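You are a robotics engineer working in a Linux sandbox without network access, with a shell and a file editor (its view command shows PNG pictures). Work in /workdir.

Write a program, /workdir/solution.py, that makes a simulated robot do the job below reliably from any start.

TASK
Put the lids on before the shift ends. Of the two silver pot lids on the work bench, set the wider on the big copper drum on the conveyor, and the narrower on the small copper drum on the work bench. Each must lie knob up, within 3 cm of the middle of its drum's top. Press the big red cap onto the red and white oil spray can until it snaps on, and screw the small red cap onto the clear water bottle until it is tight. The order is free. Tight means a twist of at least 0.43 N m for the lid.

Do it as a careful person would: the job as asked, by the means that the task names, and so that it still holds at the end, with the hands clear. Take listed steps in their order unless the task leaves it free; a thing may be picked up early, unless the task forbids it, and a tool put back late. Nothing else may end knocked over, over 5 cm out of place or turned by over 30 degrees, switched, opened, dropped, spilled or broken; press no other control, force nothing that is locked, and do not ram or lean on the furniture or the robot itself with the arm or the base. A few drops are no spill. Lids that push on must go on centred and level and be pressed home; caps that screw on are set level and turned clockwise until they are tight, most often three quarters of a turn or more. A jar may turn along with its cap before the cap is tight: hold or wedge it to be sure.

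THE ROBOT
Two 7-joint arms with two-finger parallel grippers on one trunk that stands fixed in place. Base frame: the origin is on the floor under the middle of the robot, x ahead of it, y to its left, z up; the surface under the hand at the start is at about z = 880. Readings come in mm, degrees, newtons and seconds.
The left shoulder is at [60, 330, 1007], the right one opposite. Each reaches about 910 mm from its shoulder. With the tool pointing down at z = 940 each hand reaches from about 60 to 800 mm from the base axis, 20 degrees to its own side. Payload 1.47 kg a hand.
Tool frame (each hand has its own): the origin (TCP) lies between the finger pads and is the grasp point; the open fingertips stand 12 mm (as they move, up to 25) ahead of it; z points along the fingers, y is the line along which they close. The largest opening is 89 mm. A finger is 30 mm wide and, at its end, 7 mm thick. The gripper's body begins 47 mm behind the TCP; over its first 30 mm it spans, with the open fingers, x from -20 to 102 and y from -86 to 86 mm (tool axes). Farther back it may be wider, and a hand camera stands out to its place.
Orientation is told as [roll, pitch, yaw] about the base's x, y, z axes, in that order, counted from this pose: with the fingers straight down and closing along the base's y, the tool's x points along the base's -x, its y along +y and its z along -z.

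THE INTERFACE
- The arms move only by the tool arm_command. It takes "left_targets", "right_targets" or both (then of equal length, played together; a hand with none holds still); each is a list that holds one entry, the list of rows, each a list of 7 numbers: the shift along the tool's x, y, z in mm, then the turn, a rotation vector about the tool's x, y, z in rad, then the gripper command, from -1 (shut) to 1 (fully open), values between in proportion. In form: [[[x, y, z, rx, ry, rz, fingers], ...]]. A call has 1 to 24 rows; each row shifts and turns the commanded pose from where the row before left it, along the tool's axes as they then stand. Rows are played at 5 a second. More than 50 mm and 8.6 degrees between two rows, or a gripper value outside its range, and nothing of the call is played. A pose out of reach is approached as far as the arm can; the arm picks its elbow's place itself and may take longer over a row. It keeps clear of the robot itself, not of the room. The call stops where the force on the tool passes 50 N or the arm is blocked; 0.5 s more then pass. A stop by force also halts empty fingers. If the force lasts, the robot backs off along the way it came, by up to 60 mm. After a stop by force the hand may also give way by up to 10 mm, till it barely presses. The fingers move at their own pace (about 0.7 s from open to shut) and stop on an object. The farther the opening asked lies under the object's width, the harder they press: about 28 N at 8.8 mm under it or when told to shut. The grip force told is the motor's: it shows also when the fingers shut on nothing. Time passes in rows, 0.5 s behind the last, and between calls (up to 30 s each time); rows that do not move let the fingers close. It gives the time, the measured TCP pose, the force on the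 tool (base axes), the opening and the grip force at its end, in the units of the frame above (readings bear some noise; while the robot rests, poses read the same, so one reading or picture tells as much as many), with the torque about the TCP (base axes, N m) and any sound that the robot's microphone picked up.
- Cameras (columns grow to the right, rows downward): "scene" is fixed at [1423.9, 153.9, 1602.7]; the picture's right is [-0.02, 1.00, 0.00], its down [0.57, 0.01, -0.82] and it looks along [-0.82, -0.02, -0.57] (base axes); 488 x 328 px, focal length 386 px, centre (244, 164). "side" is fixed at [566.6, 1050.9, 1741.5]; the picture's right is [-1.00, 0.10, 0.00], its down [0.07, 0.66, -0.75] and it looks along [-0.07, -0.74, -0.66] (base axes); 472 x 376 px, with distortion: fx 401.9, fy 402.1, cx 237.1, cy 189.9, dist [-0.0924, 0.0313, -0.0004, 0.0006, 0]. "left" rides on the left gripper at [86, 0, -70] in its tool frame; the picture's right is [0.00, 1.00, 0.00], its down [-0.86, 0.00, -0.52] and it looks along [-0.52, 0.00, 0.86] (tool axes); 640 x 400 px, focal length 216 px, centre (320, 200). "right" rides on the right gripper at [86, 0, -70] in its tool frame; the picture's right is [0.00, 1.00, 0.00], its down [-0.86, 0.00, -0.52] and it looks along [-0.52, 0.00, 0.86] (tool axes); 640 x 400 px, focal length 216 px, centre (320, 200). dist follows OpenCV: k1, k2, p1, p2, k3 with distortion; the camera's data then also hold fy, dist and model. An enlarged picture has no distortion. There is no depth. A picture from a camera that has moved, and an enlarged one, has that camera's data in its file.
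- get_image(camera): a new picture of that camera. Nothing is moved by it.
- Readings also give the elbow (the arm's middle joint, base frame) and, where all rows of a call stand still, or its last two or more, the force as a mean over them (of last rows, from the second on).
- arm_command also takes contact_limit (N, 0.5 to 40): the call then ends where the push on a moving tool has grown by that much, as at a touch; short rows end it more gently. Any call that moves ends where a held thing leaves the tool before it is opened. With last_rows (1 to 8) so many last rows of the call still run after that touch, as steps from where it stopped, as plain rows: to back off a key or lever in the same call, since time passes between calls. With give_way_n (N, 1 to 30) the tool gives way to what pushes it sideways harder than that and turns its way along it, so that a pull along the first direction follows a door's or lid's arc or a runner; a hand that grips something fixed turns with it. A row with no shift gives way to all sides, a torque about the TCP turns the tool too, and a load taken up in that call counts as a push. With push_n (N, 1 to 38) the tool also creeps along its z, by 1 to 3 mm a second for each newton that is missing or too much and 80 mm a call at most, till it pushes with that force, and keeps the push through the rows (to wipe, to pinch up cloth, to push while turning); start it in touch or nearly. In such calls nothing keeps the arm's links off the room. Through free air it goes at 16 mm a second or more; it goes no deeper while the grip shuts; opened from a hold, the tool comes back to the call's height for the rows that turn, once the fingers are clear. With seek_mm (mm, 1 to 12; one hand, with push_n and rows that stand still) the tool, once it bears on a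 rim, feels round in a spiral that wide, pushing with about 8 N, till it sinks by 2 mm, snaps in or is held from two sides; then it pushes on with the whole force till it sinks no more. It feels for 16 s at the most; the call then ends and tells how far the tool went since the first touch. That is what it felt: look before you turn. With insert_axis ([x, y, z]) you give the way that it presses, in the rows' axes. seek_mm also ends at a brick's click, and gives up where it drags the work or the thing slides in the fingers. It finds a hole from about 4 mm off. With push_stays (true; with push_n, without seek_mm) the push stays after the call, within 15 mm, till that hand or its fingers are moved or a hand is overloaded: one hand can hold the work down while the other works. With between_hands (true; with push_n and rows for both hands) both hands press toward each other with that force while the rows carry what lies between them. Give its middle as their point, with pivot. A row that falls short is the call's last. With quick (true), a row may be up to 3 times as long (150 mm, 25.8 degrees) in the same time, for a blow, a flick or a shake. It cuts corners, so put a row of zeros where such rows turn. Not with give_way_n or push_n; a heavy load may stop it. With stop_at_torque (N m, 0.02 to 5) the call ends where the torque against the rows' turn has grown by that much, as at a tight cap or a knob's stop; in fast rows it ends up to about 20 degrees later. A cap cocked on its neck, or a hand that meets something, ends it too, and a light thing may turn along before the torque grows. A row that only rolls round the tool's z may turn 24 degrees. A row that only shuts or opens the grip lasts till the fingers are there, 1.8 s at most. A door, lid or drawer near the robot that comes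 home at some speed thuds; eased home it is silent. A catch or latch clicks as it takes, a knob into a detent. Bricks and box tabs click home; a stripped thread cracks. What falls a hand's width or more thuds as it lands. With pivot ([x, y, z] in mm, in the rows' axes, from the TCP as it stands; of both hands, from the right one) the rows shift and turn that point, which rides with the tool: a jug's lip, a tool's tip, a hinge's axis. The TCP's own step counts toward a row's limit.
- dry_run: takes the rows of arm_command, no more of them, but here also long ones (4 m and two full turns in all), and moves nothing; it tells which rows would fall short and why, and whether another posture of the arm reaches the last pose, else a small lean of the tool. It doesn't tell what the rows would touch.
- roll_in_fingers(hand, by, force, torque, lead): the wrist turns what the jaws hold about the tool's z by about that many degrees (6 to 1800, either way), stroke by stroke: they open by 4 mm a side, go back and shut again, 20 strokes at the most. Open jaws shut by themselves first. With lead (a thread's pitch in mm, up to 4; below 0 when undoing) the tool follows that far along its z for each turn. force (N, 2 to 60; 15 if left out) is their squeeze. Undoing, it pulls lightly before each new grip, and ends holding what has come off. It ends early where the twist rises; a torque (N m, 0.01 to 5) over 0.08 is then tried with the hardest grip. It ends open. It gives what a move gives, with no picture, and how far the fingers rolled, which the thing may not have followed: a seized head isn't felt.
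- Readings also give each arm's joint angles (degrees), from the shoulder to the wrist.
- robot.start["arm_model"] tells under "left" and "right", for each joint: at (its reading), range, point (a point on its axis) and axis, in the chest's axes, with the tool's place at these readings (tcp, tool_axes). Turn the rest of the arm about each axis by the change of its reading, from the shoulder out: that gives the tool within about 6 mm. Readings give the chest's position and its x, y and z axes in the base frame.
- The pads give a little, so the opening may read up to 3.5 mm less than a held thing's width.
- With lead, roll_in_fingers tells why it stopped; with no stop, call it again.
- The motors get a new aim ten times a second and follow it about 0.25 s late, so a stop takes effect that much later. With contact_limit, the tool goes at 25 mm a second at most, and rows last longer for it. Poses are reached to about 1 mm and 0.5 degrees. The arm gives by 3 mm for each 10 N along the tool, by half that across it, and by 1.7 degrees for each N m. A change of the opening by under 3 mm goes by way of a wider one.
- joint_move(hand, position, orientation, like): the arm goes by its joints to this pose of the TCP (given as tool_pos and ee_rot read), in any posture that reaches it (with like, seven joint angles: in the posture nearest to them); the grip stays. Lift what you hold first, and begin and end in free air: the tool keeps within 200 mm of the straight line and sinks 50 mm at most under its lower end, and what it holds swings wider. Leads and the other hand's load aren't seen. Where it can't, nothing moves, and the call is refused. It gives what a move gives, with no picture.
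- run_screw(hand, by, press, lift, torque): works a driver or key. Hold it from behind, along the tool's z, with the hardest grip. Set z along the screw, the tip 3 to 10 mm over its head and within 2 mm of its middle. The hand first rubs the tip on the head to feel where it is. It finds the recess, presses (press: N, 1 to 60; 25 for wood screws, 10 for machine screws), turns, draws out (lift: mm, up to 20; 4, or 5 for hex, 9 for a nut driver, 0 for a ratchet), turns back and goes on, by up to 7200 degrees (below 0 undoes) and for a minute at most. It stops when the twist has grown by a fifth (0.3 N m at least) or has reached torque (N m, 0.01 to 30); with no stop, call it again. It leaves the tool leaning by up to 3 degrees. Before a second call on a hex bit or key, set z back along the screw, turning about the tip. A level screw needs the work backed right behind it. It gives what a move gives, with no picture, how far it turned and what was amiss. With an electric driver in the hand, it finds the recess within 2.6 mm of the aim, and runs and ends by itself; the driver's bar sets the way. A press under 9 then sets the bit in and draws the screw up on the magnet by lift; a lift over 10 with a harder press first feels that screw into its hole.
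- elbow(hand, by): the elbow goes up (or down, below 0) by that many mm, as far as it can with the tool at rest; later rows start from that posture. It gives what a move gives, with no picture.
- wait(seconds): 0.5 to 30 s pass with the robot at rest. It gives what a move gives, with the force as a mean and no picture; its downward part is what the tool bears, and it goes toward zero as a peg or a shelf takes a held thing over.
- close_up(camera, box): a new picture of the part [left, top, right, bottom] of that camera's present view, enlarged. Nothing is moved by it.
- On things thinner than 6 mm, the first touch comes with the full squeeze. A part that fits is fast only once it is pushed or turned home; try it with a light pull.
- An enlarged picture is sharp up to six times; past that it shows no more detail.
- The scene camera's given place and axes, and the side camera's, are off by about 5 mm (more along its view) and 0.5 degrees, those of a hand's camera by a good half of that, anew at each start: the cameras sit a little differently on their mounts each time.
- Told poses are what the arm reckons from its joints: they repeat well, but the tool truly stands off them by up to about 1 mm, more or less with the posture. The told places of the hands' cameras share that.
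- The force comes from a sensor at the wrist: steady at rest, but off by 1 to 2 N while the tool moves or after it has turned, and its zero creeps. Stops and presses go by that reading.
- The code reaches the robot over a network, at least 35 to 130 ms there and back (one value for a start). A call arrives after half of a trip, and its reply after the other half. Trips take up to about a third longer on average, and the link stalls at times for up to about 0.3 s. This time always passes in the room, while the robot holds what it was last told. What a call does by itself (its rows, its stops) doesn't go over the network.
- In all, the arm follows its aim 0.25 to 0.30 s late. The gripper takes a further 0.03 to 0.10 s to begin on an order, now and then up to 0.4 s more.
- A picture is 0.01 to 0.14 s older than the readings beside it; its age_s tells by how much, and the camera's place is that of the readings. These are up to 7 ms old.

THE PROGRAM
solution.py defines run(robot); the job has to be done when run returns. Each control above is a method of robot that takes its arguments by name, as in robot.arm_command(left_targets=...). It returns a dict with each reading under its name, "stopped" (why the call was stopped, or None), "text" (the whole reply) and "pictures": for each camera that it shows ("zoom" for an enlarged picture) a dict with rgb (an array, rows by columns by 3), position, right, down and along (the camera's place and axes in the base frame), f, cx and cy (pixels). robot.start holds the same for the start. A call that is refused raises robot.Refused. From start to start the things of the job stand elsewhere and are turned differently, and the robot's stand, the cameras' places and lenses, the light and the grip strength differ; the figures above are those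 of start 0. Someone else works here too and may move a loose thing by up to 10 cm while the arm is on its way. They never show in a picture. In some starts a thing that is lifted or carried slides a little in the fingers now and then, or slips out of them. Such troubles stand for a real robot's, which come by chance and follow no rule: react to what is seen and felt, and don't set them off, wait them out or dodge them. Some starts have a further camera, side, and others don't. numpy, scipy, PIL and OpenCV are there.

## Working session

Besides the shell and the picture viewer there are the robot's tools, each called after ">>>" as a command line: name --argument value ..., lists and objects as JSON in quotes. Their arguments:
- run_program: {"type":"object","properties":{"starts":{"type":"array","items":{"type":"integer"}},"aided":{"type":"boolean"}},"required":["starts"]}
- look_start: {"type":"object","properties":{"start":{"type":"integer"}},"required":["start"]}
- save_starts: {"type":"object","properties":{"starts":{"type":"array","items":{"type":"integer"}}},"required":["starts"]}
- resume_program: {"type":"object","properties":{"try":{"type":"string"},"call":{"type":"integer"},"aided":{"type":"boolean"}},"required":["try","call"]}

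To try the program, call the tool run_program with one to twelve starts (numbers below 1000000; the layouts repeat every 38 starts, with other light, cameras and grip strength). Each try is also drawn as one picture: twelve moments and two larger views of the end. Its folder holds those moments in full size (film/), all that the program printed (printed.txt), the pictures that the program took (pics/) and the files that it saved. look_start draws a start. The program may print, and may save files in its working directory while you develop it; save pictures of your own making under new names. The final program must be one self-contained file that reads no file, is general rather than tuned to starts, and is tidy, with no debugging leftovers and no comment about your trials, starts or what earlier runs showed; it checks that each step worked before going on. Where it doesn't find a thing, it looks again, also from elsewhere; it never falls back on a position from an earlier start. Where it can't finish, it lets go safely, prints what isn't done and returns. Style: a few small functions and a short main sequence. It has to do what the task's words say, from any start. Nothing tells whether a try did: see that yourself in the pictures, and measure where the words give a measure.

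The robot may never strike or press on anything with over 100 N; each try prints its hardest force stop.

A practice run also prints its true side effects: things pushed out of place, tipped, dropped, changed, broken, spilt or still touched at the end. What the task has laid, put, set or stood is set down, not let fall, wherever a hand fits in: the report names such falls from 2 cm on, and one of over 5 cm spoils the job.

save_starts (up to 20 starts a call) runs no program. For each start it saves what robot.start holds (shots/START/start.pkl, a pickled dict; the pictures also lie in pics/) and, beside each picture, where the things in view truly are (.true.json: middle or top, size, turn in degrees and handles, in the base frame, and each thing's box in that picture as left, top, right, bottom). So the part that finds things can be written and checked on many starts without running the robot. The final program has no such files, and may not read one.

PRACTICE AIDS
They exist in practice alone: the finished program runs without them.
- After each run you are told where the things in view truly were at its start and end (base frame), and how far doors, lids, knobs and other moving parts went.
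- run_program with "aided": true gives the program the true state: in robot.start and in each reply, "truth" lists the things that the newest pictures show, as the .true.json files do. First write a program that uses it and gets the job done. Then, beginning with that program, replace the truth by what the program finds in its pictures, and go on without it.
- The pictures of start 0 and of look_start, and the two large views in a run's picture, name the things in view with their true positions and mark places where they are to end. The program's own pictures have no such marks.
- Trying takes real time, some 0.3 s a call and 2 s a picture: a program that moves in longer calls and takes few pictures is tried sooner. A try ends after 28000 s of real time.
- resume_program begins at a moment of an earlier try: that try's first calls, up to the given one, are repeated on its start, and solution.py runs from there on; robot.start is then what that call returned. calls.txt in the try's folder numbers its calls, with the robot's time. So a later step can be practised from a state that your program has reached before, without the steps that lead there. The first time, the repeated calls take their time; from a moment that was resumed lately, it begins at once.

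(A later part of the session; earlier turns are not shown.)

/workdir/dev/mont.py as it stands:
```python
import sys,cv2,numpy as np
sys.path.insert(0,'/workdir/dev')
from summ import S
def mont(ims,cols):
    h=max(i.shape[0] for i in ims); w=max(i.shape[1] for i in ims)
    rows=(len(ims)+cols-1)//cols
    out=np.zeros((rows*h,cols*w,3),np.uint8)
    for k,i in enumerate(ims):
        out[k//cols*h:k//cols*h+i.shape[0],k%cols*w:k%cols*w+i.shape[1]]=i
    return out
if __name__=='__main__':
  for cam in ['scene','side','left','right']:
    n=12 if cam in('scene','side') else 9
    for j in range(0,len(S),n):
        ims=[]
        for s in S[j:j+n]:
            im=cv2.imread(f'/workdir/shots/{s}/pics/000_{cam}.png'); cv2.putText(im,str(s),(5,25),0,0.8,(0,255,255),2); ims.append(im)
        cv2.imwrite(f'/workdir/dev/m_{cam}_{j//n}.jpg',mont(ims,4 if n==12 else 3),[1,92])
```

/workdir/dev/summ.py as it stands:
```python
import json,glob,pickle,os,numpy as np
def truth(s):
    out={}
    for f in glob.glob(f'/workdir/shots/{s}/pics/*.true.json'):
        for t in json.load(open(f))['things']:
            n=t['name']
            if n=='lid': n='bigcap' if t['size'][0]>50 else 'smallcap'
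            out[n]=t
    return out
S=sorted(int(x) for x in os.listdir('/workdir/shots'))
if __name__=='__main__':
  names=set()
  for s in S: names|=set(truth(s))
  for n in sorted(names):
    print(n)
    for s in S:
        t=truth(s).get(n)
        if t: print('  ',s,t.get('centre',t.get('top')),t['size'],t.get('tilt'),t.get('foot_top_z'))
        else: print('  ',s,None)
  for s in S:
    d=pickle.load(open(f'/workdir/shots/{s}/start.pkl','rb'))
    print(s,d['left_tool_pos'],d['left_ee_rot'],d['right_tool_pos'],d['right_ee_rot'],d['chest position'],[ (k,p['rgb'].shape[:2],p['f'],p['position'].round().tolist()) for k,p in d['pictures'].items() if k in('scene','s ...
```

View /workdir/dev/m_scene_0.jpg

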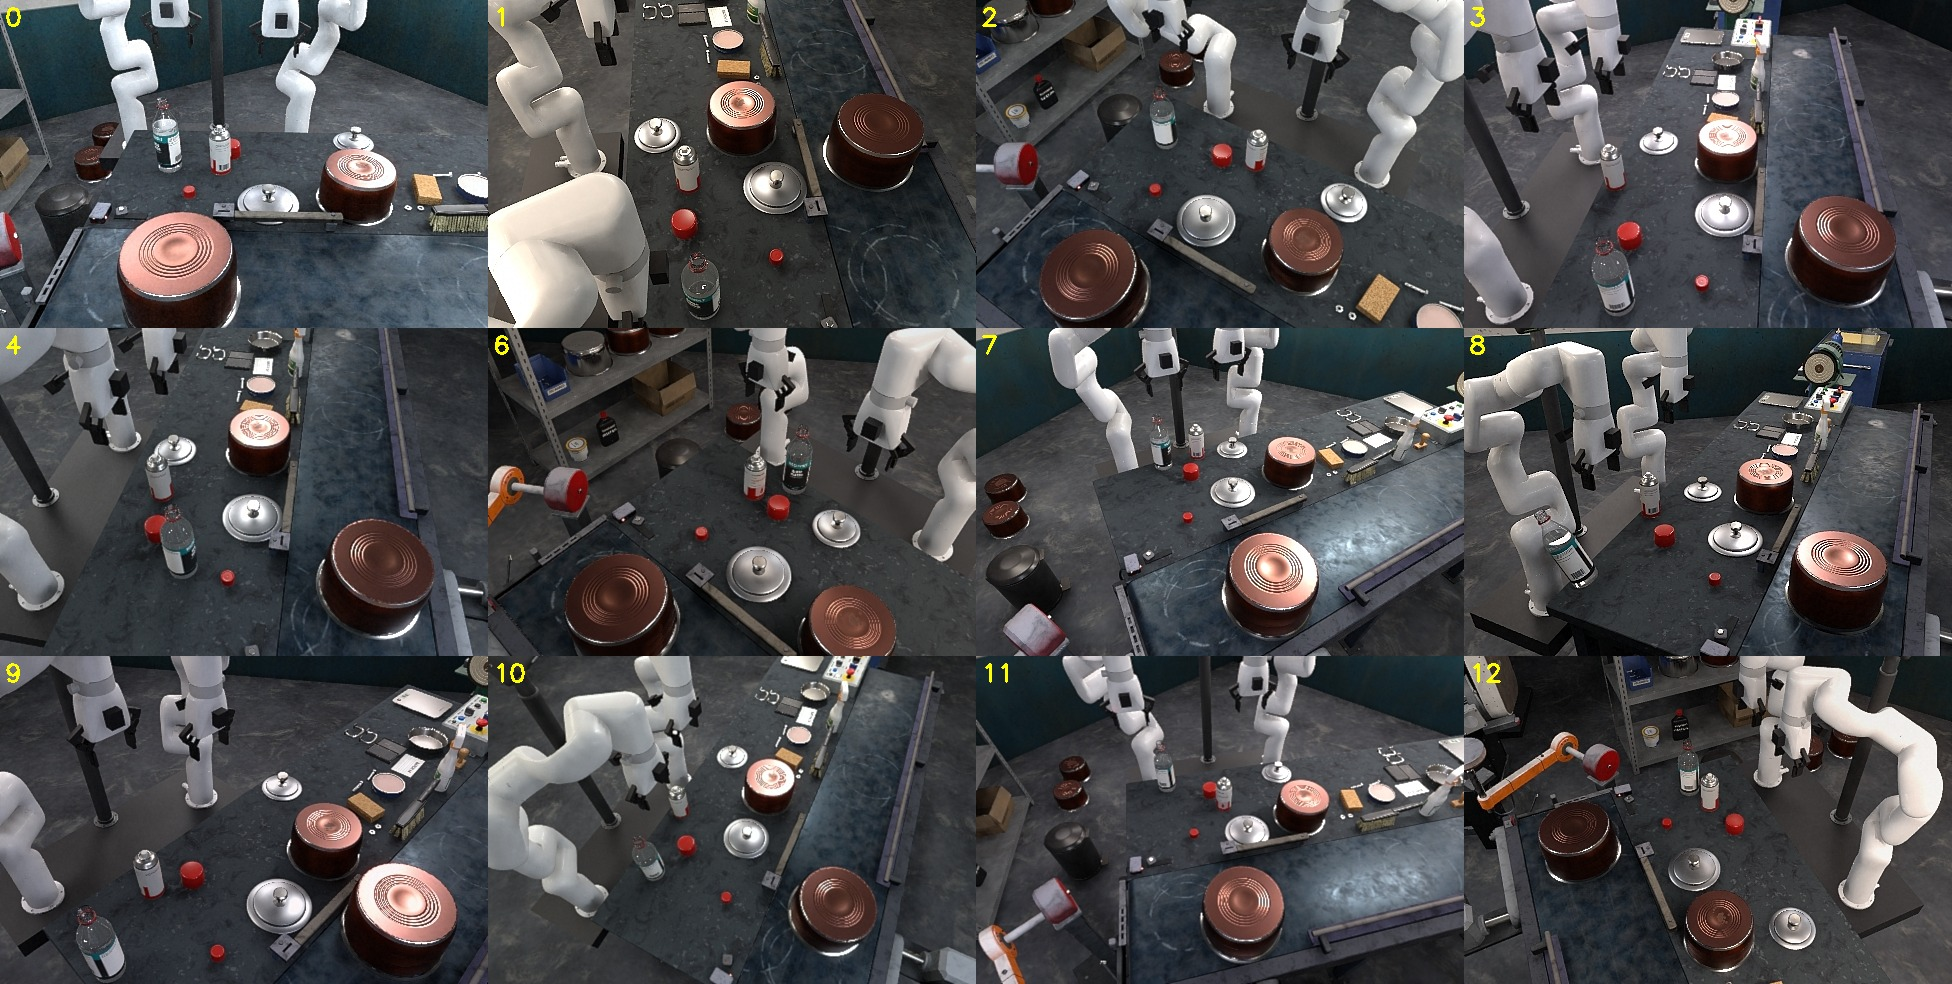

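View /workdir/dev/m_scene_1.jpg

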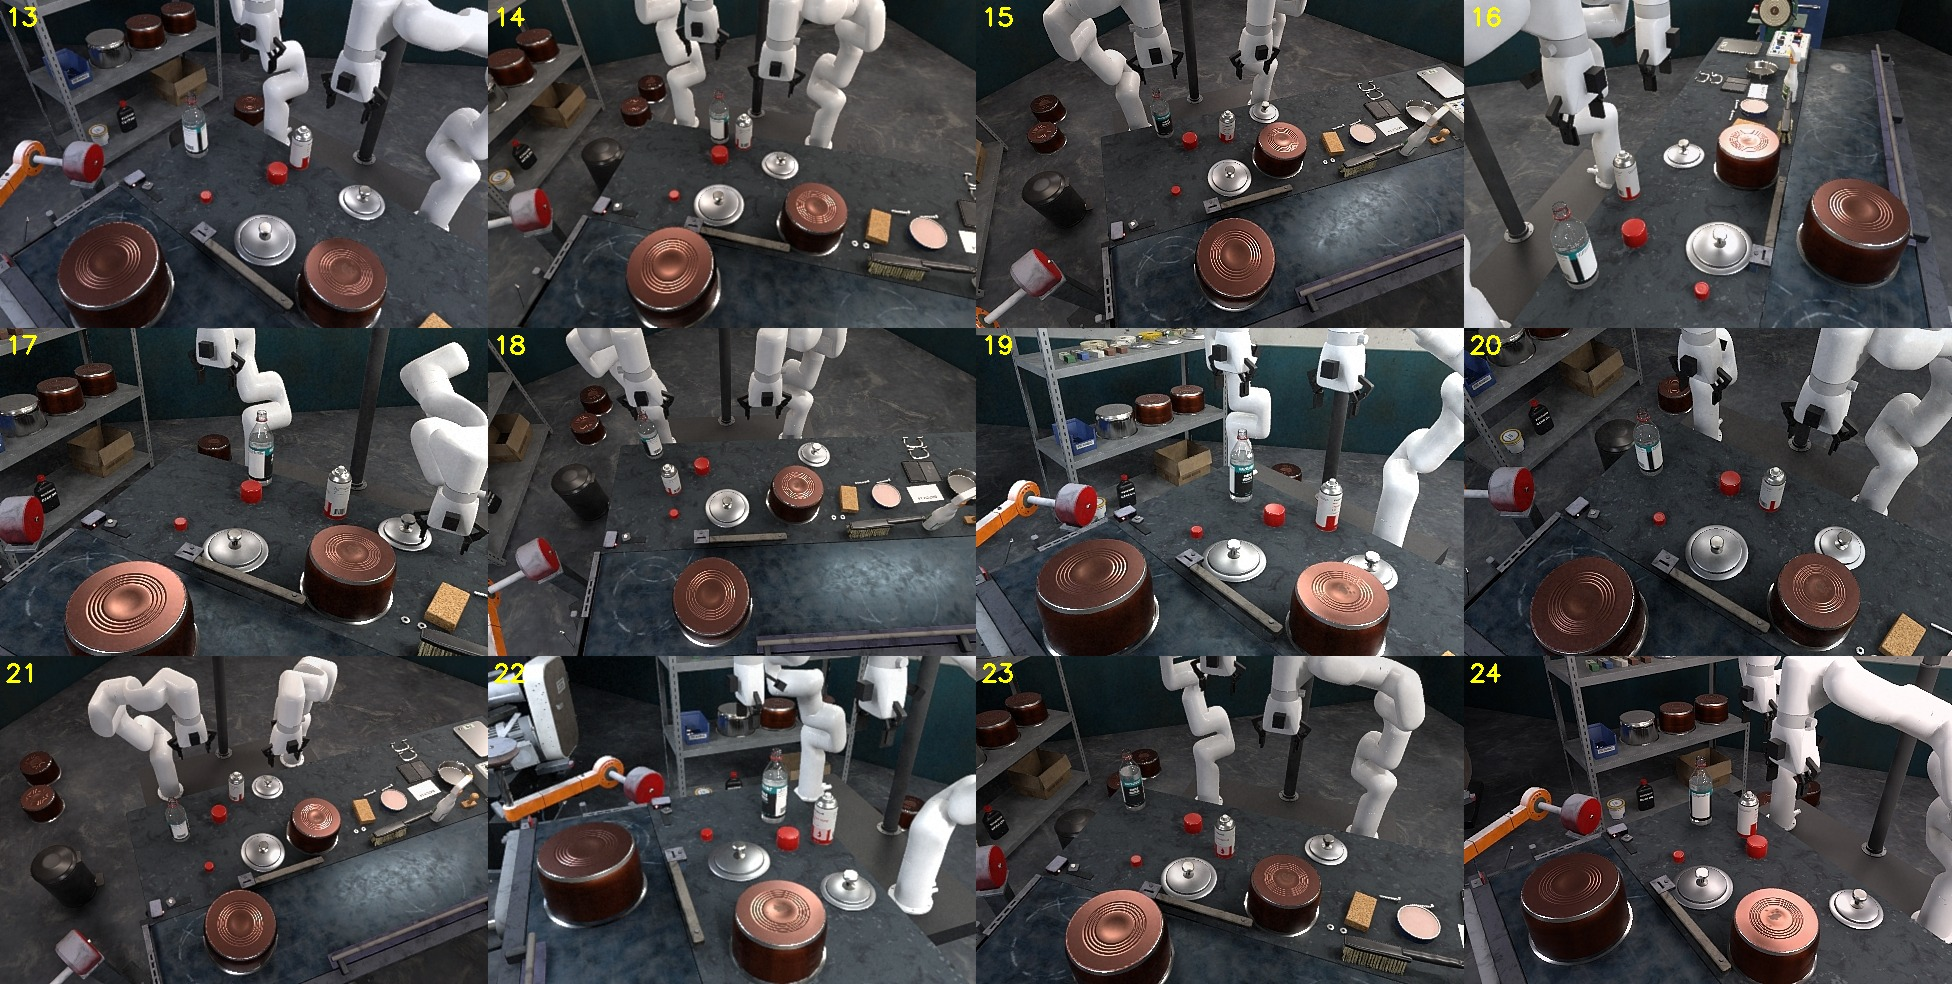

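View /workdir/dev/m_scene_2.jpg

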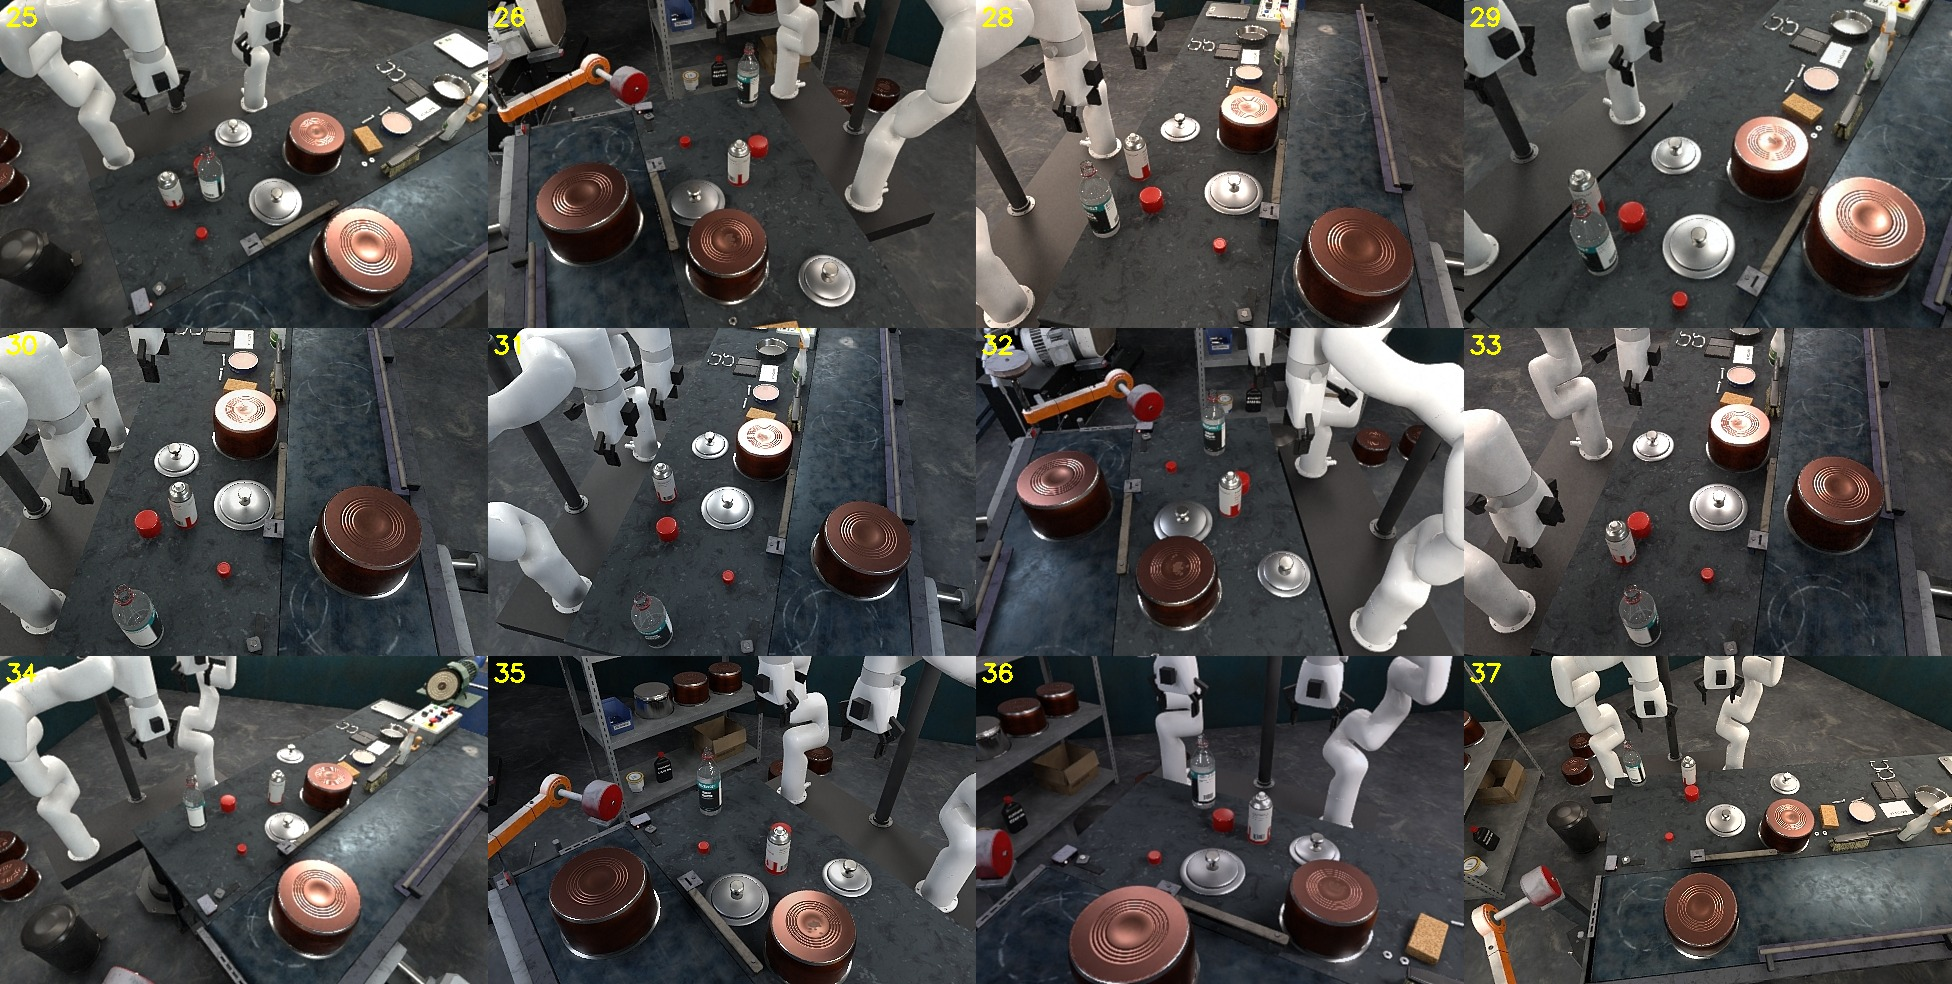

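```bash
cd /workdir && cat > solution.py <<'E'
import numpy as np, os, sys, time
def proj(p,X):
    d=np.asarray(X,float)-p['position']; z=d@p['along']
    return np.array([p['cx']+p['f']*(d@p['right'])/z,p['cy']+p['f']*(d@p['down'])/z]),z
def show(r):
    print({k:v for k,v in r.items() if k not in('pictures','truth','arm_model')})
    print({c:{a:(b if a!='rgb' else b.shape) for a,b in p.items()} for c,p in r.get('pictures',{}).items()})
def run(robot):
    print(os.getcwd(), sys.version, [a for a in dir(robot) if not a.startswith('_')])
    s=robot.start
    p=s['pictures']['scene']
    for X,R in [((421,53,1010),60),((410,-113,1090),60),((410,-113,1000),140),((587,201,911),100),((550,-30,891),50)]:
        (u,v),z=proj(p,X); h=R*p['f']/z
        t=time.time()
        r=robot.close_up(camera='scene',box=[int(u-h),int(v-h),int(u+h),int(v+h)])
        print(time.time()-t)
    show(r)
    r=robot.get_image(camera='left'); show(r)
    t=time.time()
    r=robot.arm_command(left_targets=[[[0,20,0,0,0,0,1]]*3]); show(r); print(time.time()-t)
    r=robot.dry_run(left_targets=[[[-600,0,0,0,0,0,1]]]); show(r)
    r=robot.close_up(camera='left',box=[200,100,440,250]); show(r)
    t=time.time()
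    r=robot.wait(seconds=5); show(r); print(time.time()-t)
    t=time.time()
    r=robot.joint_move(hand='left',position=[400,330,1250],orientation=[0,-45,0]); show(r); print(time.time()-t)
E
```

```text
(no output)
```

>>> run_program --starts '[0]' --aided true

```text
start 0: the program ran to its end; ended at 10 s after 11 calls; force stops 0; side effects: none; picture: runs/003_start0/film.png
truly, at the start (base frame, mm): metal lid middle [587.0, 201.0, 911.0], turned -81.0 degrees; second copper drum top top [895.0, 4.0, 1024.0], turned -127.0 degrees; small pot lid middle [247.0, 512.0, 911.0], turned 134.0 degrees; drum small top top [560.0, 450.0, 1000.0], turned -130.0 degrees; penetrating oil can middle [421.0, 53.0, 961.0], turned -5.0 degrees; rinse water bottle middle [410.0, -113.0, 1001.0], turned 39.0 degrees; lid middle [330.0, 80.0, 903.0], turned -90.0 degrees; small copper drum middle [560.0, 450.0, 940.0], turned -90.0 degrees; lid middle [550.0, -30.0, 891.0], turned -90.0 degrees
truly, at the end (base frame, mm): metal lid middle [587.0, 201.0, 911.0], turned -81.0 degrees; second copper drum top top [895.0, 4.0, 1024.0], turned -127.0 degrees; small pot lid middle [247.0, 512.0, 911.0], turned 134.0 degrees; drum small top top [560.0, 450.0, 1000.0], turned -130.0 degrees; penetrating oil can middle [421.0, 53.0, 961.0], turned -5.0 degrees; rinse water bottle middle [410.0, -113.0, 1001.0], turned 39.0 degrees; small copper drum middle [560.0, 450.0, 940.0], turned -90.0 degrees; lid middle [330.0, 80.0, 903.0], turned -90.0 degrees; lid middle [550.0, -30.0, 891.0], turned -90.0 degrees
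ight_elbow: [45.9, -337.0, 1303.9]\nchest position: [0.0, -0.1, 1007.1]\nchest axes: [[1.0, 0.0, 0.0], [0.0, 1.0, 0.0], [0.0, 0.0, 1.0]]', 'time_s': 7.7, 'left_tool_pos': [321.3, 283.5, 1234.1], 'left_ee_rot': [0.0, 0.0, 0.0], 'left_contact_force': [0.2, 0.3, 0.3], 'left_mean force': [0.23, 0.12, 0.19], 'left_ft_torque': [-0.05, 0.03, 0.0], 'left_finger_gap': 88.8, 'left_finger_force': 0.1, 'left_joint angles': [56.5, -35.8, -23.3, 98.8, -14.7, 114.0, -148.9], 'left_elbow': [4.0, 452.0, 1272.8], 'right_tool_pos': [309.9, -83.3, 1254.5], 'right_ee_rot': [0.0, 0.0, -0.1], 'right_contact_force': [-0.2, 0.0, -0.1], 'right_mean force': [-0.12, -0.1, 0.01], 'right_ft_torque': [0.01, -0.03, 0.01], 'right_finger_gap': 88.8, 'right_finger_force': 0.0, 'right_joint angles': [39.9, -13.2, 3.6, 81.7, 0.9, 111.4, -136.2], 'right_elbow': [45.9, -337.0, 1303.9], 'chest position': [0.0, -0.1, 1007.1], 'chest axes': [[1.0, 0.0, 0.0], [0.0, 1.0, 0.0], [0.0, 0.0, 1.0]]}
{}
4.124322414398193
{'stopped': None, 'text': 'time_s: 9.7\nleft_tool_pos: [399.6, 329.9, 1250.2]\nleft_ee_rot: [0.0, -45.0, 0.2]\nleft_contact_force: [-0.7, 0.7, -0.2]\nleft_ft_torque: [-0.06, -0.09, -0.07]\nleft_finger_gap: 88.8\nleft_finger_force: 0.0\nleft_joint angles: [7.2, -54.2, -3.3, 131.5, -6.7, 57.8, -174.4]\nleft_elbow: [-144.9, 359.1, 1221.1]\nright_tool_pos: [309.9, -83.3, 1254.5]\nright_ee_rot: [0.0, 0.0, -0.1]\nright_contact_force: [0.3, 0.2, 0.3]\nright_ft_torque: [-0.02, 0.05, 0.0]\nright_finger_gap: 88.8\nright_finger_force: 0.0\nright_joint angles: [39.9, -13.1, 3.6, 81.7, 0.9, 111.4, -136.2]\nright_elbow: [45.9, -337.0, 1303.9]\nchest position: [0.0, -0.1, 1007.1]\nchest axes: [[1.0, 0.0, 0.0], [0.0, 1.0, 0.0], [0.0, 0.0, 1.0]]', 'time_s': 9.7, 'left_tool_pos': [399.6, 329.9, 1250.2], 'left_ee_rot': [0.0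, -45.0, 0.2], 'left_contact_force': [-0.7, 0.7, -0.2], 'left_ft_torque': [-0.06, -0.09, -0.07], 'left_finger_gap': 88.8, 'left_finger_force': 0.0, 'left_joint angles': [7.2, -54.2, -3.3, 131.5, -6.7, 57.8, -174.4], 'left_elbow': [-144.9, 359.1, 1221.1], 'right_tool_pos': [309.9, -83.3, 1254.5], 'right_ee_rot': [0.0, 0.0, -0.1], 'right_contact_force': [0.3, 0.2, 0.3], 'right_ft_torque': [-0.02, 0.05, 0.0], 'right_finger_gap': 88.8, 'right_finger_force': 0.0, 'right_joint angles': [39.9, -13.1, 3.6, 81.7, 0.9, 111.4, -136.2], 'right_elbow': [45.9, -337.0, 1303.9], 'chest position': [0.0, -0.1, 1007.1], 'chest axes': [[1.0, 0.0, 0.0], [0.0, 1.0, 0.0], [0.0, 0.0, 1.0]]}
{}
2.221736192703247
```

```bash
cd /workdir; ls -R runs/003_start0 | head -60; cat runs/003_start0/calls.txt; cut -c1-900 runs/003_start0/printed.txt | head -16
```

```text
runs/003_start0:
calls.txt
film
film.png
pics
printed.txt
solution.py

runs/003_start0/film:
00_0s.png
01_0s.png
02_0s.png
03_8s.png
04_8s.png
05_8s.png
06_8s.png
07_8s.png
08_8s.png
09_10s.png
10_10s.png
11_10s.png

runs/003_start0/pics:
000_left.json
000_left.png
000_right.json
000_right.png
000_scene.json
000_scene.png
000_side.json
000_side.png
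001_zoom.json
001_zoom.png
002_zoom.json
002_zoom.png
003_zoom.json
003_zoom.png
004_zoom.json
004_zoom.png
005_zoom.json
005_zoom.png
006_left.json
006_left.png
009_zoom.json
009_zoom.png
1 0.1 s close_up
2 0.2 s close_up
3 0.3 s close_up
4 0.4 s close_up
5 0.5 s close_up
6 0.7 s get_image
7 1.9 s arm_command
8 2.0 s dry_run
9 2.1 s close_up
10 7.7 s wait
11 9.7 s joint_move
/workdir/runs/003_start0 3.13.15 (main, Aug  5 2026, 12:25:43) [GCC 15.3.0] ['Refused', 'start']
0.9379532337188721
0.6833860874176025
0.6216542720794678
0.5054950714111328
0.41419363021850586
{'stopped': None, 'text': '9.65 times; it has an f, cx and cy of its own', '9.65 times; it has an f, cx and cy of its own': ''}
{'zoom': {'position': array([1423.9,  153.9, 1602.7]), 'right': array([-0.0245,  0.9997,  0.    ]), 'down': array([ 0.5725,  0.014 , -0.8198]), 'along': array([-0.8195, -0.0201, -0.5727]), 'f': 3722.5, 'cx': 784.2, 'cy': -96.5, 'age_s': 0.04, 'rgb': (328, 488, 3)}}
{'stopped': None, 'text': 'taken', 'taken': ''}
{'left': {'position': array([ 235.6,  223.8, 1304. ]), 'right': array([ 0.e+00,  1.e+00, -1.e-04]), 'down': array([ 0.8556, -0.    ,  0.5176]), 'along': array([ 5.176e-01, -1.000e-04, -8.556e-01]), 'f': 216.1, 'cx': 320.0, 'cy': 200.0, 'age_s': 0.041, 'rgb': (400, 640, 3)}}
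{'stopped': None, 'text': "time_s: 1.9\nleft_tool_pos: [321.3, 283.4, 1233.9]\nleft_ee_rot: [-0.1, 0.0, -0.1]\nleft_contact_force: [0.4, -0.1, 0.3]\nleft_ft_torque: [0.0, 0.05, -0.01]\nleft_finger_gap: 88.8\nleft_finger_force: 0.1\nleft_joint angles: [56.5, -35.8, -23.4, 98.8, -14.6, 114.0, -148.9]\nleft_elbow: [4.0, 452.0, 1272.8]\nright_tool_pos: [309.9, -83.3, 1254.5]\nright_ee_rot: [0.0, 0.0, -0.1]\nright_contact_force: [-0.1, -0.3, 0.3]\nright_ft_torque: [0.05, -0.01, 0.01]\nright_finger_gap: 88.8\nright_finger_force: 0.1\nright_joint angles: [39.9, -13.2, 3.6, 81.7, 0.9, 111.4, -136.2]\nright_elbow: [46.1, -338.0, 1303.9]\nleft joints allow a turn about the tool's z of: [90.0, -360.0]\nchest position: [0.0, -0.1, 1007.1]\nchest axes: [[1.0, 0.0, 0.0], [0.0, 1.0, 0.0], [0.0, 0.0, 1.0]]", 'time_s': 1.9, 'left_tool_pos': [321.3, 283.4, 1233.9], 'left_ee_rot': [-0.1, 0.0, -0.1], 'left_
{}
1.1432573795318604
{'stopped': None, 'text': 'left hand would fall short: row 1 (row 1: joint 7 at its end (1 is at the shoulder); short by 343.0 mm and 0.0 degrees; no clear posture reaches the last pose from here)', 'left hand would fall short': 'row 1 (row 1: joint 7 at its end (1 is at the shoulder); short by 343.0 mm and 0.0 degrees; no clear posture reaches the last pose from here)'}
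{}
{'stopped': None, 'text': '2.67 times; it has an f, cx and cy of its own', '2.67 times; it has an f, cx and cy of its own': ''}
```

```bash
cd /workdir && cat > dev/m.py <<'E'
#!/usr/bin/env python3
# usage: m.py out cols scale files...
import sys,cv2,numpy as np,os
sys.path.insert(0,'/workdir/dev')
from mont import mont
out,cols,sc=sys.argv[1],int(sys.argv[2]),float(sys.argv[3])
ims=[]
for f in sys.argv[4:]:
    im=cv2.imread(f); im=cv2.resize(im,None,fx=sc,fy=sc,interpolation=cv2.INTER_AREA if sc<1 else cv2.INTER_CUBIC)
    cv2.putText(im,os.path.basename(f)[:-4],(3,14),0,0.45,(0,255,255),1); ims.append(im)
cv2.imwrite(out,mont(ims,cols),[1,92])
E
chmod +x dev/m.py; dev/m.py dev/v.jpg 3 1 runs/003_start0/pics/*zoom.png
```

```text
(no output)
```

View /workdir/dev/v.jpg

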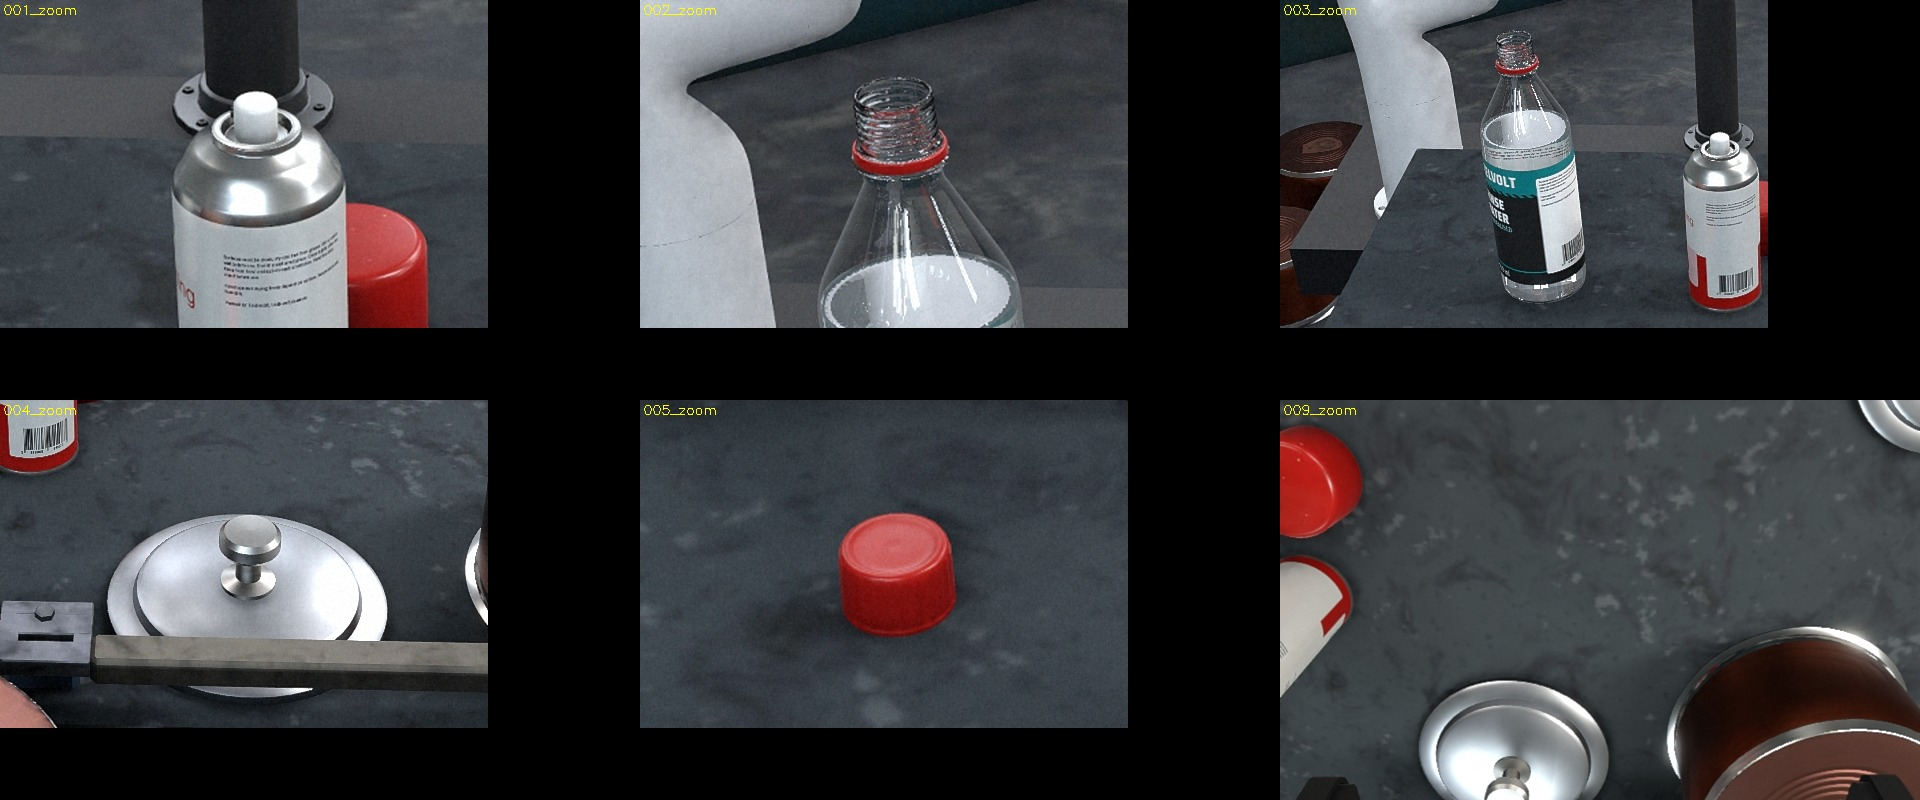

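```bash
cd /workdir
cat > dev/kin0.py <<'E'
import numpy as np
from scipy.spatial.transform import Rotation as Rot
DOWN=np.diag([-1.,1,-1])
def skew(a): return np.array([[0,-a[2],a[1]],[a[2],0,-a[0]],[-a[1],a[0],0]])
class Kin:
    def __init__(s,start,hand):
        m=start['arm_model'][hand]; c=np.array(start['chest position'])
        s.at=np.array(m['at']); s.lim=np.array(m['range']); s.pt=np.array(m['point'])+c
        s.ax=np.array(m['axis']); s.ax/=np.linalg.norm(s.ax,axis=1)[:,None]
        s.T0=np.eye(4); s.T0[:3,:3]=Rot.from_matrix(np.array(m['tool_axes']).T).as_matrix(); s.T0[:3,3]=np.array(m['tcp'])+c
    def links(s,Q):
        Q=np.atleast_2d(Q); T=np.tile(np.eye(4),(len(Q),1,1)); out=[]
        for j in range(7):
            a=np.radians(Q[:,j]-s.at[j])[:,None,None]; K=skew(s.ax[j])
            E=np.tile(np.eye(4),(len(Q),1,1)); E[:,:3,:3]+=np.sin(a)*K+(1-np.cos(a))*(K@K)
            E[:,:3,3]=s.pt[j]-E[:,:3,:3]@s.pt[j]; T=T@E; out.append(T)
        return np.stack(out,1)
    def fk(s,Q): return s.links(Q)[:,6]@s.T0
    def jac(s,Q):
        L=s.links(Q); T=L[:,6]@s.T0
        ax=np.einsum('njab,jb->nja',L[:,:,:3,:3],s.ax); pt=np.einsum('njab,jb->nja',L[:,:,:3,:3],s.pt)+L[:,:,:3,3]
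        return T,np.concatenate([np.cross(ax,T[:,None,:3,3]-pt),ax*300],2).transpose(0,2,1),pt,ax
    def ik(s,G,Q,n=40):
        Q=np.array(np.atleast_2d(Q),float)
        for i in range(n):
            T,J,_,_=s.jac(Q)
            e=np.concatenate([G[...,:3,3]-T[:,:3,3],300*Rot.from_matrix(G[...,:3,:3]@T[:,:3,:3].transpose(0,2,1)).as_rotvec()],1)
            d=np.degrees((J.transpose(0,2,1)@np.linalg.solve(J@J.transpose(0,2,1)+100*np.eye(6),e[...,None]))[...,0])
            d/=np.maximum(1,np.abs(d).max(1,keepdims=True)/25)
            Q=np.clip(Q+d,s.lim[:,0],s.lim[:,1])
        return Q,np.linalg.norm(e,axis=1)
def pose(p,R):
    T=np.eye(4); T[:3,:3]=R; T[:3,3]=p; return T
def read_pose(r,h): return pose(r[h+'_tool_pos'],Rot.from_euler('xyz',r[h+'_ee_rot'],degrees=True).as_matrix()@DOWN)
def aim(yaw,pitch=90,roll=0):
    "tool z points to heading yaw, pitch below level; roll 0 = camera on top / outward"
    return Rot.from_euler('ZYZ',[yaw,90+pitch,180+roll],degrees=True).as_matrix()
E
cat > dev/t1.py <<'E'
import sys; sys.path.insert(0,'/workdir/dev')
from kin0 import *; from summ import *
d=pickle.load(open('/workdir/shots/0/start.pkl','rb'))
np.set_printoptions(precision=2,suppress=True,linewidth=200)
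for h in('left','right'):
    k=Kin(d,h); T,J,pt,ax=k.jac(np.zeros(7)); print(pt[0],ax[0],T[0])
k=Kin(d,'left')
q=k.at; T=k.fk(q)[0]
for i in range(6):
    T[1,3]+=10; q,e=k.ik(T,q)
print(q,e,'vs 56.5, -35.8, -23.4, 98.8, -14.6, 114.0, -148.9')
print(k.fk([7.2, -54.2, -3.3, 131.5, -6.7, 57.8, -174.4]))
print(aim(0),aim(0,0))
for s in S[:-1]:
    t=truth(s); D=np.array(t['second copper drum top']['top'][:2]); out=f'{s:2d}'
    for h,sh in(('L',np.array([60,330])),('R',np.array([60,-330]))):
        v=D-sh; L=np.linalg.norm(v); v=v/L
        if L>925: continue
        out+=f' | {h} {L:.0f}'
        for n in('rinse water bottle','penetrating oil can'):
            p=np.array(t[n]['centre'][:2])-sh; lat=v[0]*p[1]-v[1]*p[0]
            if abs(lat)<190: out+=f' {n.split()[-1]} r={p@v:.0f} lat={lat:.0f}'
    b=np.array(t['rinse water bottle']['centre'][:2])
    print(out,'   || bottle from L',np.linalg.norm(b-[60,330]).round())
E
python3 dev/t1.py
```

```text
[[  60.    329.9  1007.1 ]
 [  60.    329.9  1007.1 ]
 [  59.97  329.87 1300.11]
 [ 112.49  329.93 1300.14]
 [  35.01  329.91 1642.64]
 [  35.01  329.91 1642.64]
 [ -40.93  329.89 1739.66]] [[ 0.  0. -1.]
 [-0.  1. -0.]
 [ 0. -0. -1.]
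 [-0.  1. -0.]
 [ 0. -0. -1.]
 [-0.  1.  0.]
 [ 0.  0. -1.]] [[  -1.      0.     -0.    -40.92]
 [  -0.     -1.     -0.    329.95]
 [  -0.     -0.      1.   1889.36]
 [   0.      0.      0.      1.  ]]
[[  60.   -330.1  1007.1 ]
 [  60.   -330.1  1007.1 ]
 [  60.01 -330.11 1300.07]
 [ 112.51 -330.07 1300.06]
 [  34.98 -330.09 1642.52]
 [  34.98 -330.09 1642.52]
 [ -41.   -330.1  1739.51]] [[ 0.  0.  1.]
 [-0.  1.  0.]
 [-0. -0.  1.]
 [ 0.  1.  0.]
 [-0. -0.  1.]
 [ 0.  1.  0.]
 [ 0. -0.  1.]] [[  -1.     -0.      0.    -40.98]
 [   0.     -1.     -0.   -330.12]
 [   0.     -0.      1.   1889.31]
 [   0.      0.      0.      1.  ]]
[[  56.76  -35.8   -23.47   98.69  -14.78  114.05 -148.8 ]] [0.] vs 56.5, -35.8, -23.4, 98.8, -14.6, 114.0, -148.9
[[[  -0.71   -0.      0.71  399.47]
  [  -0.      1.      0.    329.77]
  [  -0.71   -0.     -0.71 1250.53]
  [   0.      0.      0.      1.  ]]]
[[ 1.  0.  0.]
 [ 0. -1.  0.]
 [ 0.  0. -1.]] [[-0. -0.  1.]
 [ 0. -1.  0.]
 [ 1.  0.  0.]]
 0 | L 896 can r=437 lat=-127 | R 899 bottle r=406 lat=71    || bottle from L 565.0
 1 | L 877 can r=370 lat=-146    || bottle from L 658.0
 2 | R 886 bottle r=348 lat=-61    || bottle from L 742.0
 3 | R 895 bottle r=338 lat=-90    || bottle from L 769.0
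 4 | R 897 bottle r=423 lat=28    || bottle from L 725.0
 6 | R 881 bottle r=247 lat=182 can r=336 lat=81    || bottle from L 470.0
 7 | R 881 bottle r=176 lat=97    || bottle from L 549.0
 8 | L 919 can r=266 lat=-174 | R 838 bottle r=108 lat=-43    || bottle from L 683.0
 9 | L 868    || bottle from L 790.0
10 | L 895 can r=238 lat=-132 | R 871 bottle r=258 lat=94    || bottle from L 527.0
11 | R 895 bottle r=195 lat=23    || bottle from L 613.0
12 | R 874 bottle r=400 lat=-31 can r=387 lat=84    || bottle from L 717.0
13 | R 867 bottle r=332 lat=-147    || bottle from L 823.0
14 | R 879 bottle r=265 lat=160    || bottle from L 475.0
15 | R 852 bottle r=196 lat=70    || bottle from L 568.0
16 | L 847 can r=225 lat=-141    || bottle from L 534.0
17 | R 876 bottle r=186 lat=63    || bottle from L 592.0
18 | R 872 bottle r=160 lat=-51 can r=378 lat=-17    || bottle from L 684.0
19 | L 897 can r=206 lat=-63    || bottle from L 483.0
20 | R 846 bottle r=328 lat=-76    || bottle from L 737.0
21 | R 834 bottle r=351 lat=-50    || bottle from L 764.0
22 | L 892 can r=243 lat=-146    || bottle from L 462.0
23 | R 854 can r=418 lat=167    || bottle from L 898.0
24 | R 893 bottle r=352 lat=-102 can r=300 lat=60    || bottle from L 784.0
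25 | L 856    || bottle from L 588.0
26 | L 862 can r=429 lat=-70    || bottle from L 531.0
28 | R 880 bottle r=256 lat=162    || bottle from L 503.0
29 | L 887    || bottle from L 648.0
30 | R 855 bottle r=310 lat=-140 can r=410 lat=160    || bottle from L 801.0
31 | R 877 bottle r=309 lat=-184    || bottle from L 828.0
32 | R 885 bottle r=373 lat=-92    || bottle from L 752.0
33 | L 889    || bottle from L 801.0
34 | L 898 bottle r=374 lat=-175 can r=390 lat=183    || bottle from L 413.0
35 | R 889 bottle r=402 lat=-85    || bottle from L 774.0
36 | L 883 can r=368 lat=-76    || bottle from L 472.0
37 | L 870    || bottle from L 525.0
```

```bash
cd /workdir && cat > dev/xl.py <<'E'
import sys,time; sys.path.insert(0,'/workdir/dev')
from kin0 import *
np.set_printoptions(precision=1,suppress=True,linewidth=200)
def proj(p,X):
    d=np.asarray(X,float)-p['position']; z=d@p['along']
    return np.stack([p['cx']+p['f']*(d@p['right'])/z,p['cy']+p['f']*(d@p['down'])/z],-1),z
class X:
    def __init__(s,robot):
        s.robot=robot; s.r=robot.start
        import pickle; d=robot.start if 'arm_model' in robot.start else pickle.load(open('/workdir/shots/0/start.pkl','rb'))
        s.k={h:Kin(d,h) for h in('left','right')}; s.g={h:(-1 if s.r[h+'_finger_force']>5 else s.r[h+'_finger_gap']/44.4-1) for h in s.k}
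    def log(s,tag,h,r):
        s.r=r
        extra=[l for l in r['text'].split('\n') if not l.startswith(('left_','right_','chest','time_s')) and 'joints allow' not in l]
        print(f"[{r['time_s']}] {tag} {h[0]} pos{r[h+'_tool_pos']} rot{r[h+'_ee_rot']} F{r.get(h+'_mean force',r[h+'_contact_force'])} M{r[h+'_ft_torque']} gap {r[h+'_finger_gap']} gf {r[h+'_finger_force']} q{np.round(r[h+'_joint angles']).astype(int).tolist()}",r['stopped'] or '',extra or '')
        return r
    def q(s,h): return np.array(s.r[h+'_joint angles'])
    def T(s,h): return read_pose(s.r,h)
    def jq(s,h,q,tag='jq'):
        T=s.k[h].fk(q)[0]
        try: return s.log(tag,h,s.robot.joint_move(hand=h,position=T[:3,3].tolist(),orientation=Rot.from_matrix(T[:3,:3]@DOWN).as_euler('xyz',degrees=True).tolist(),like=[float(a) for a in q]))
        except s.robot.Refused as e: print('REFUSED',h,q,e)
    def jT(s,h,T,seed=None,tag='jT'):
        q,e=s.k[h].ik(T,s.q(h) if seed is None else seed,80)
        if e[0]>1: print('ik err',e)
        return s.jq(h,q[0],tag)
    def line(s,h,T,step=25,tag='line',frm=None,rstep=6,**kw):
        A=s.T(h) if frm is None else frm
        rv=Rot.from_matrix(A[:3,:3].T@T[:3,:3]).as_rotvec(); d=T[:3,3]-A[:3,3]
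        n=int(min(24,max(1,np.ceil(np.linalg.norm(d)/step),np.ceil(np.degrees(np.linalg.norm(rv))/rstep))))
        rows=[[*((A[:3,:3]@Rot.from_rotvec(rv*i/n).as_matrix()).T@d/n).tolist(),*(rv/n).tolist(),s.g[h]] for i in range(n)]
        return s.rows(h,rows,tag,**kw)
    def rows(s,h,rows,tag='rows',**kw):
        return s.log(tag,h,s.robot.arm_command(**{h+'_targets':[rows]},**kw))
    def shift(s,h,d,**kw):
        T=s.T(h); T[:3,3]+=d; return s.line(h,T,**kw)
    def grip(s,h,g):
        s.g[h]=g; return s.rows(h,[[0,0,0,0,0,0,g]]*2,'grip')
    def zoom(s,cam,X,R):
        p=s.robot.start['pictures'].get(cam) if cam in('scene','side') else None
        if p is None: p=s.robot.get_image(camera=cam)['pictures'][cam]
        (u,v),z=proj(p,X); h=R*p['f']/z; H,W=p['rgb'].shape[:2]
        r=s.robot.close_up(camera=cam,box=[max(0,int(u-h)),max(0,int(v-h)),min(W,int(u+h)),min(H,int(v+h))]); return r
    def truth(s,r=None,only=None):
        r=r or s.robot.get_image(camera='side'); out={}
        for t in r.get('truth',[]):
            n=t['name']
            if n=='lid': n='bigcap' if max(t['size'])>50 else 'smallcap'
            out[n]=t
            if only and any(o in n for o in only): print('   T',n,{k:v for k,v in t.items() if k not in('name','box','size')})
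        return out
E
cat > solution.py <<'E'
import sys; sys.path.insert(0,'/workdir/dev')
from xl import *
def run(robot):
    x=X(robot)
    print(robot.start['truth'][:2])
    def pics():
        for c in('left','scene','side'): robot.get_image(camera=c)
    x.jq('right',[0,0,0,90,0,90,0])
    x.jT('left',pose([300,250,1300],aim(-90,-31)),[0,-40,0,90,0,0,0])
    pics()
    x.jq('right',[0,0,0,90,0,0,0]); pics()
    x.jq('right',[0,0,0,90,90,0,0]); pics()
    x.jq('right',[0,50,-90,23,0,17,0]); pics()
    x.jq('right',[0,50,0,23,0,17,0]); pics()
    x.jq('left',[0,0,0,90,0,0,0])
    x.jT('right',pose([300,-250,1300],aim(90,-31)),[0,-40,0,90,0,0,0])
    def pics():
        for c in('right','scene','side'): robot.get_image(camera=c)
    pics()
    x.jq('left',[0,0,0,90,90,0,0]); pics()
    x.jq('left',[0,50,-90,23,0,17,0]); pics()
E
```

```text
(no output)
```

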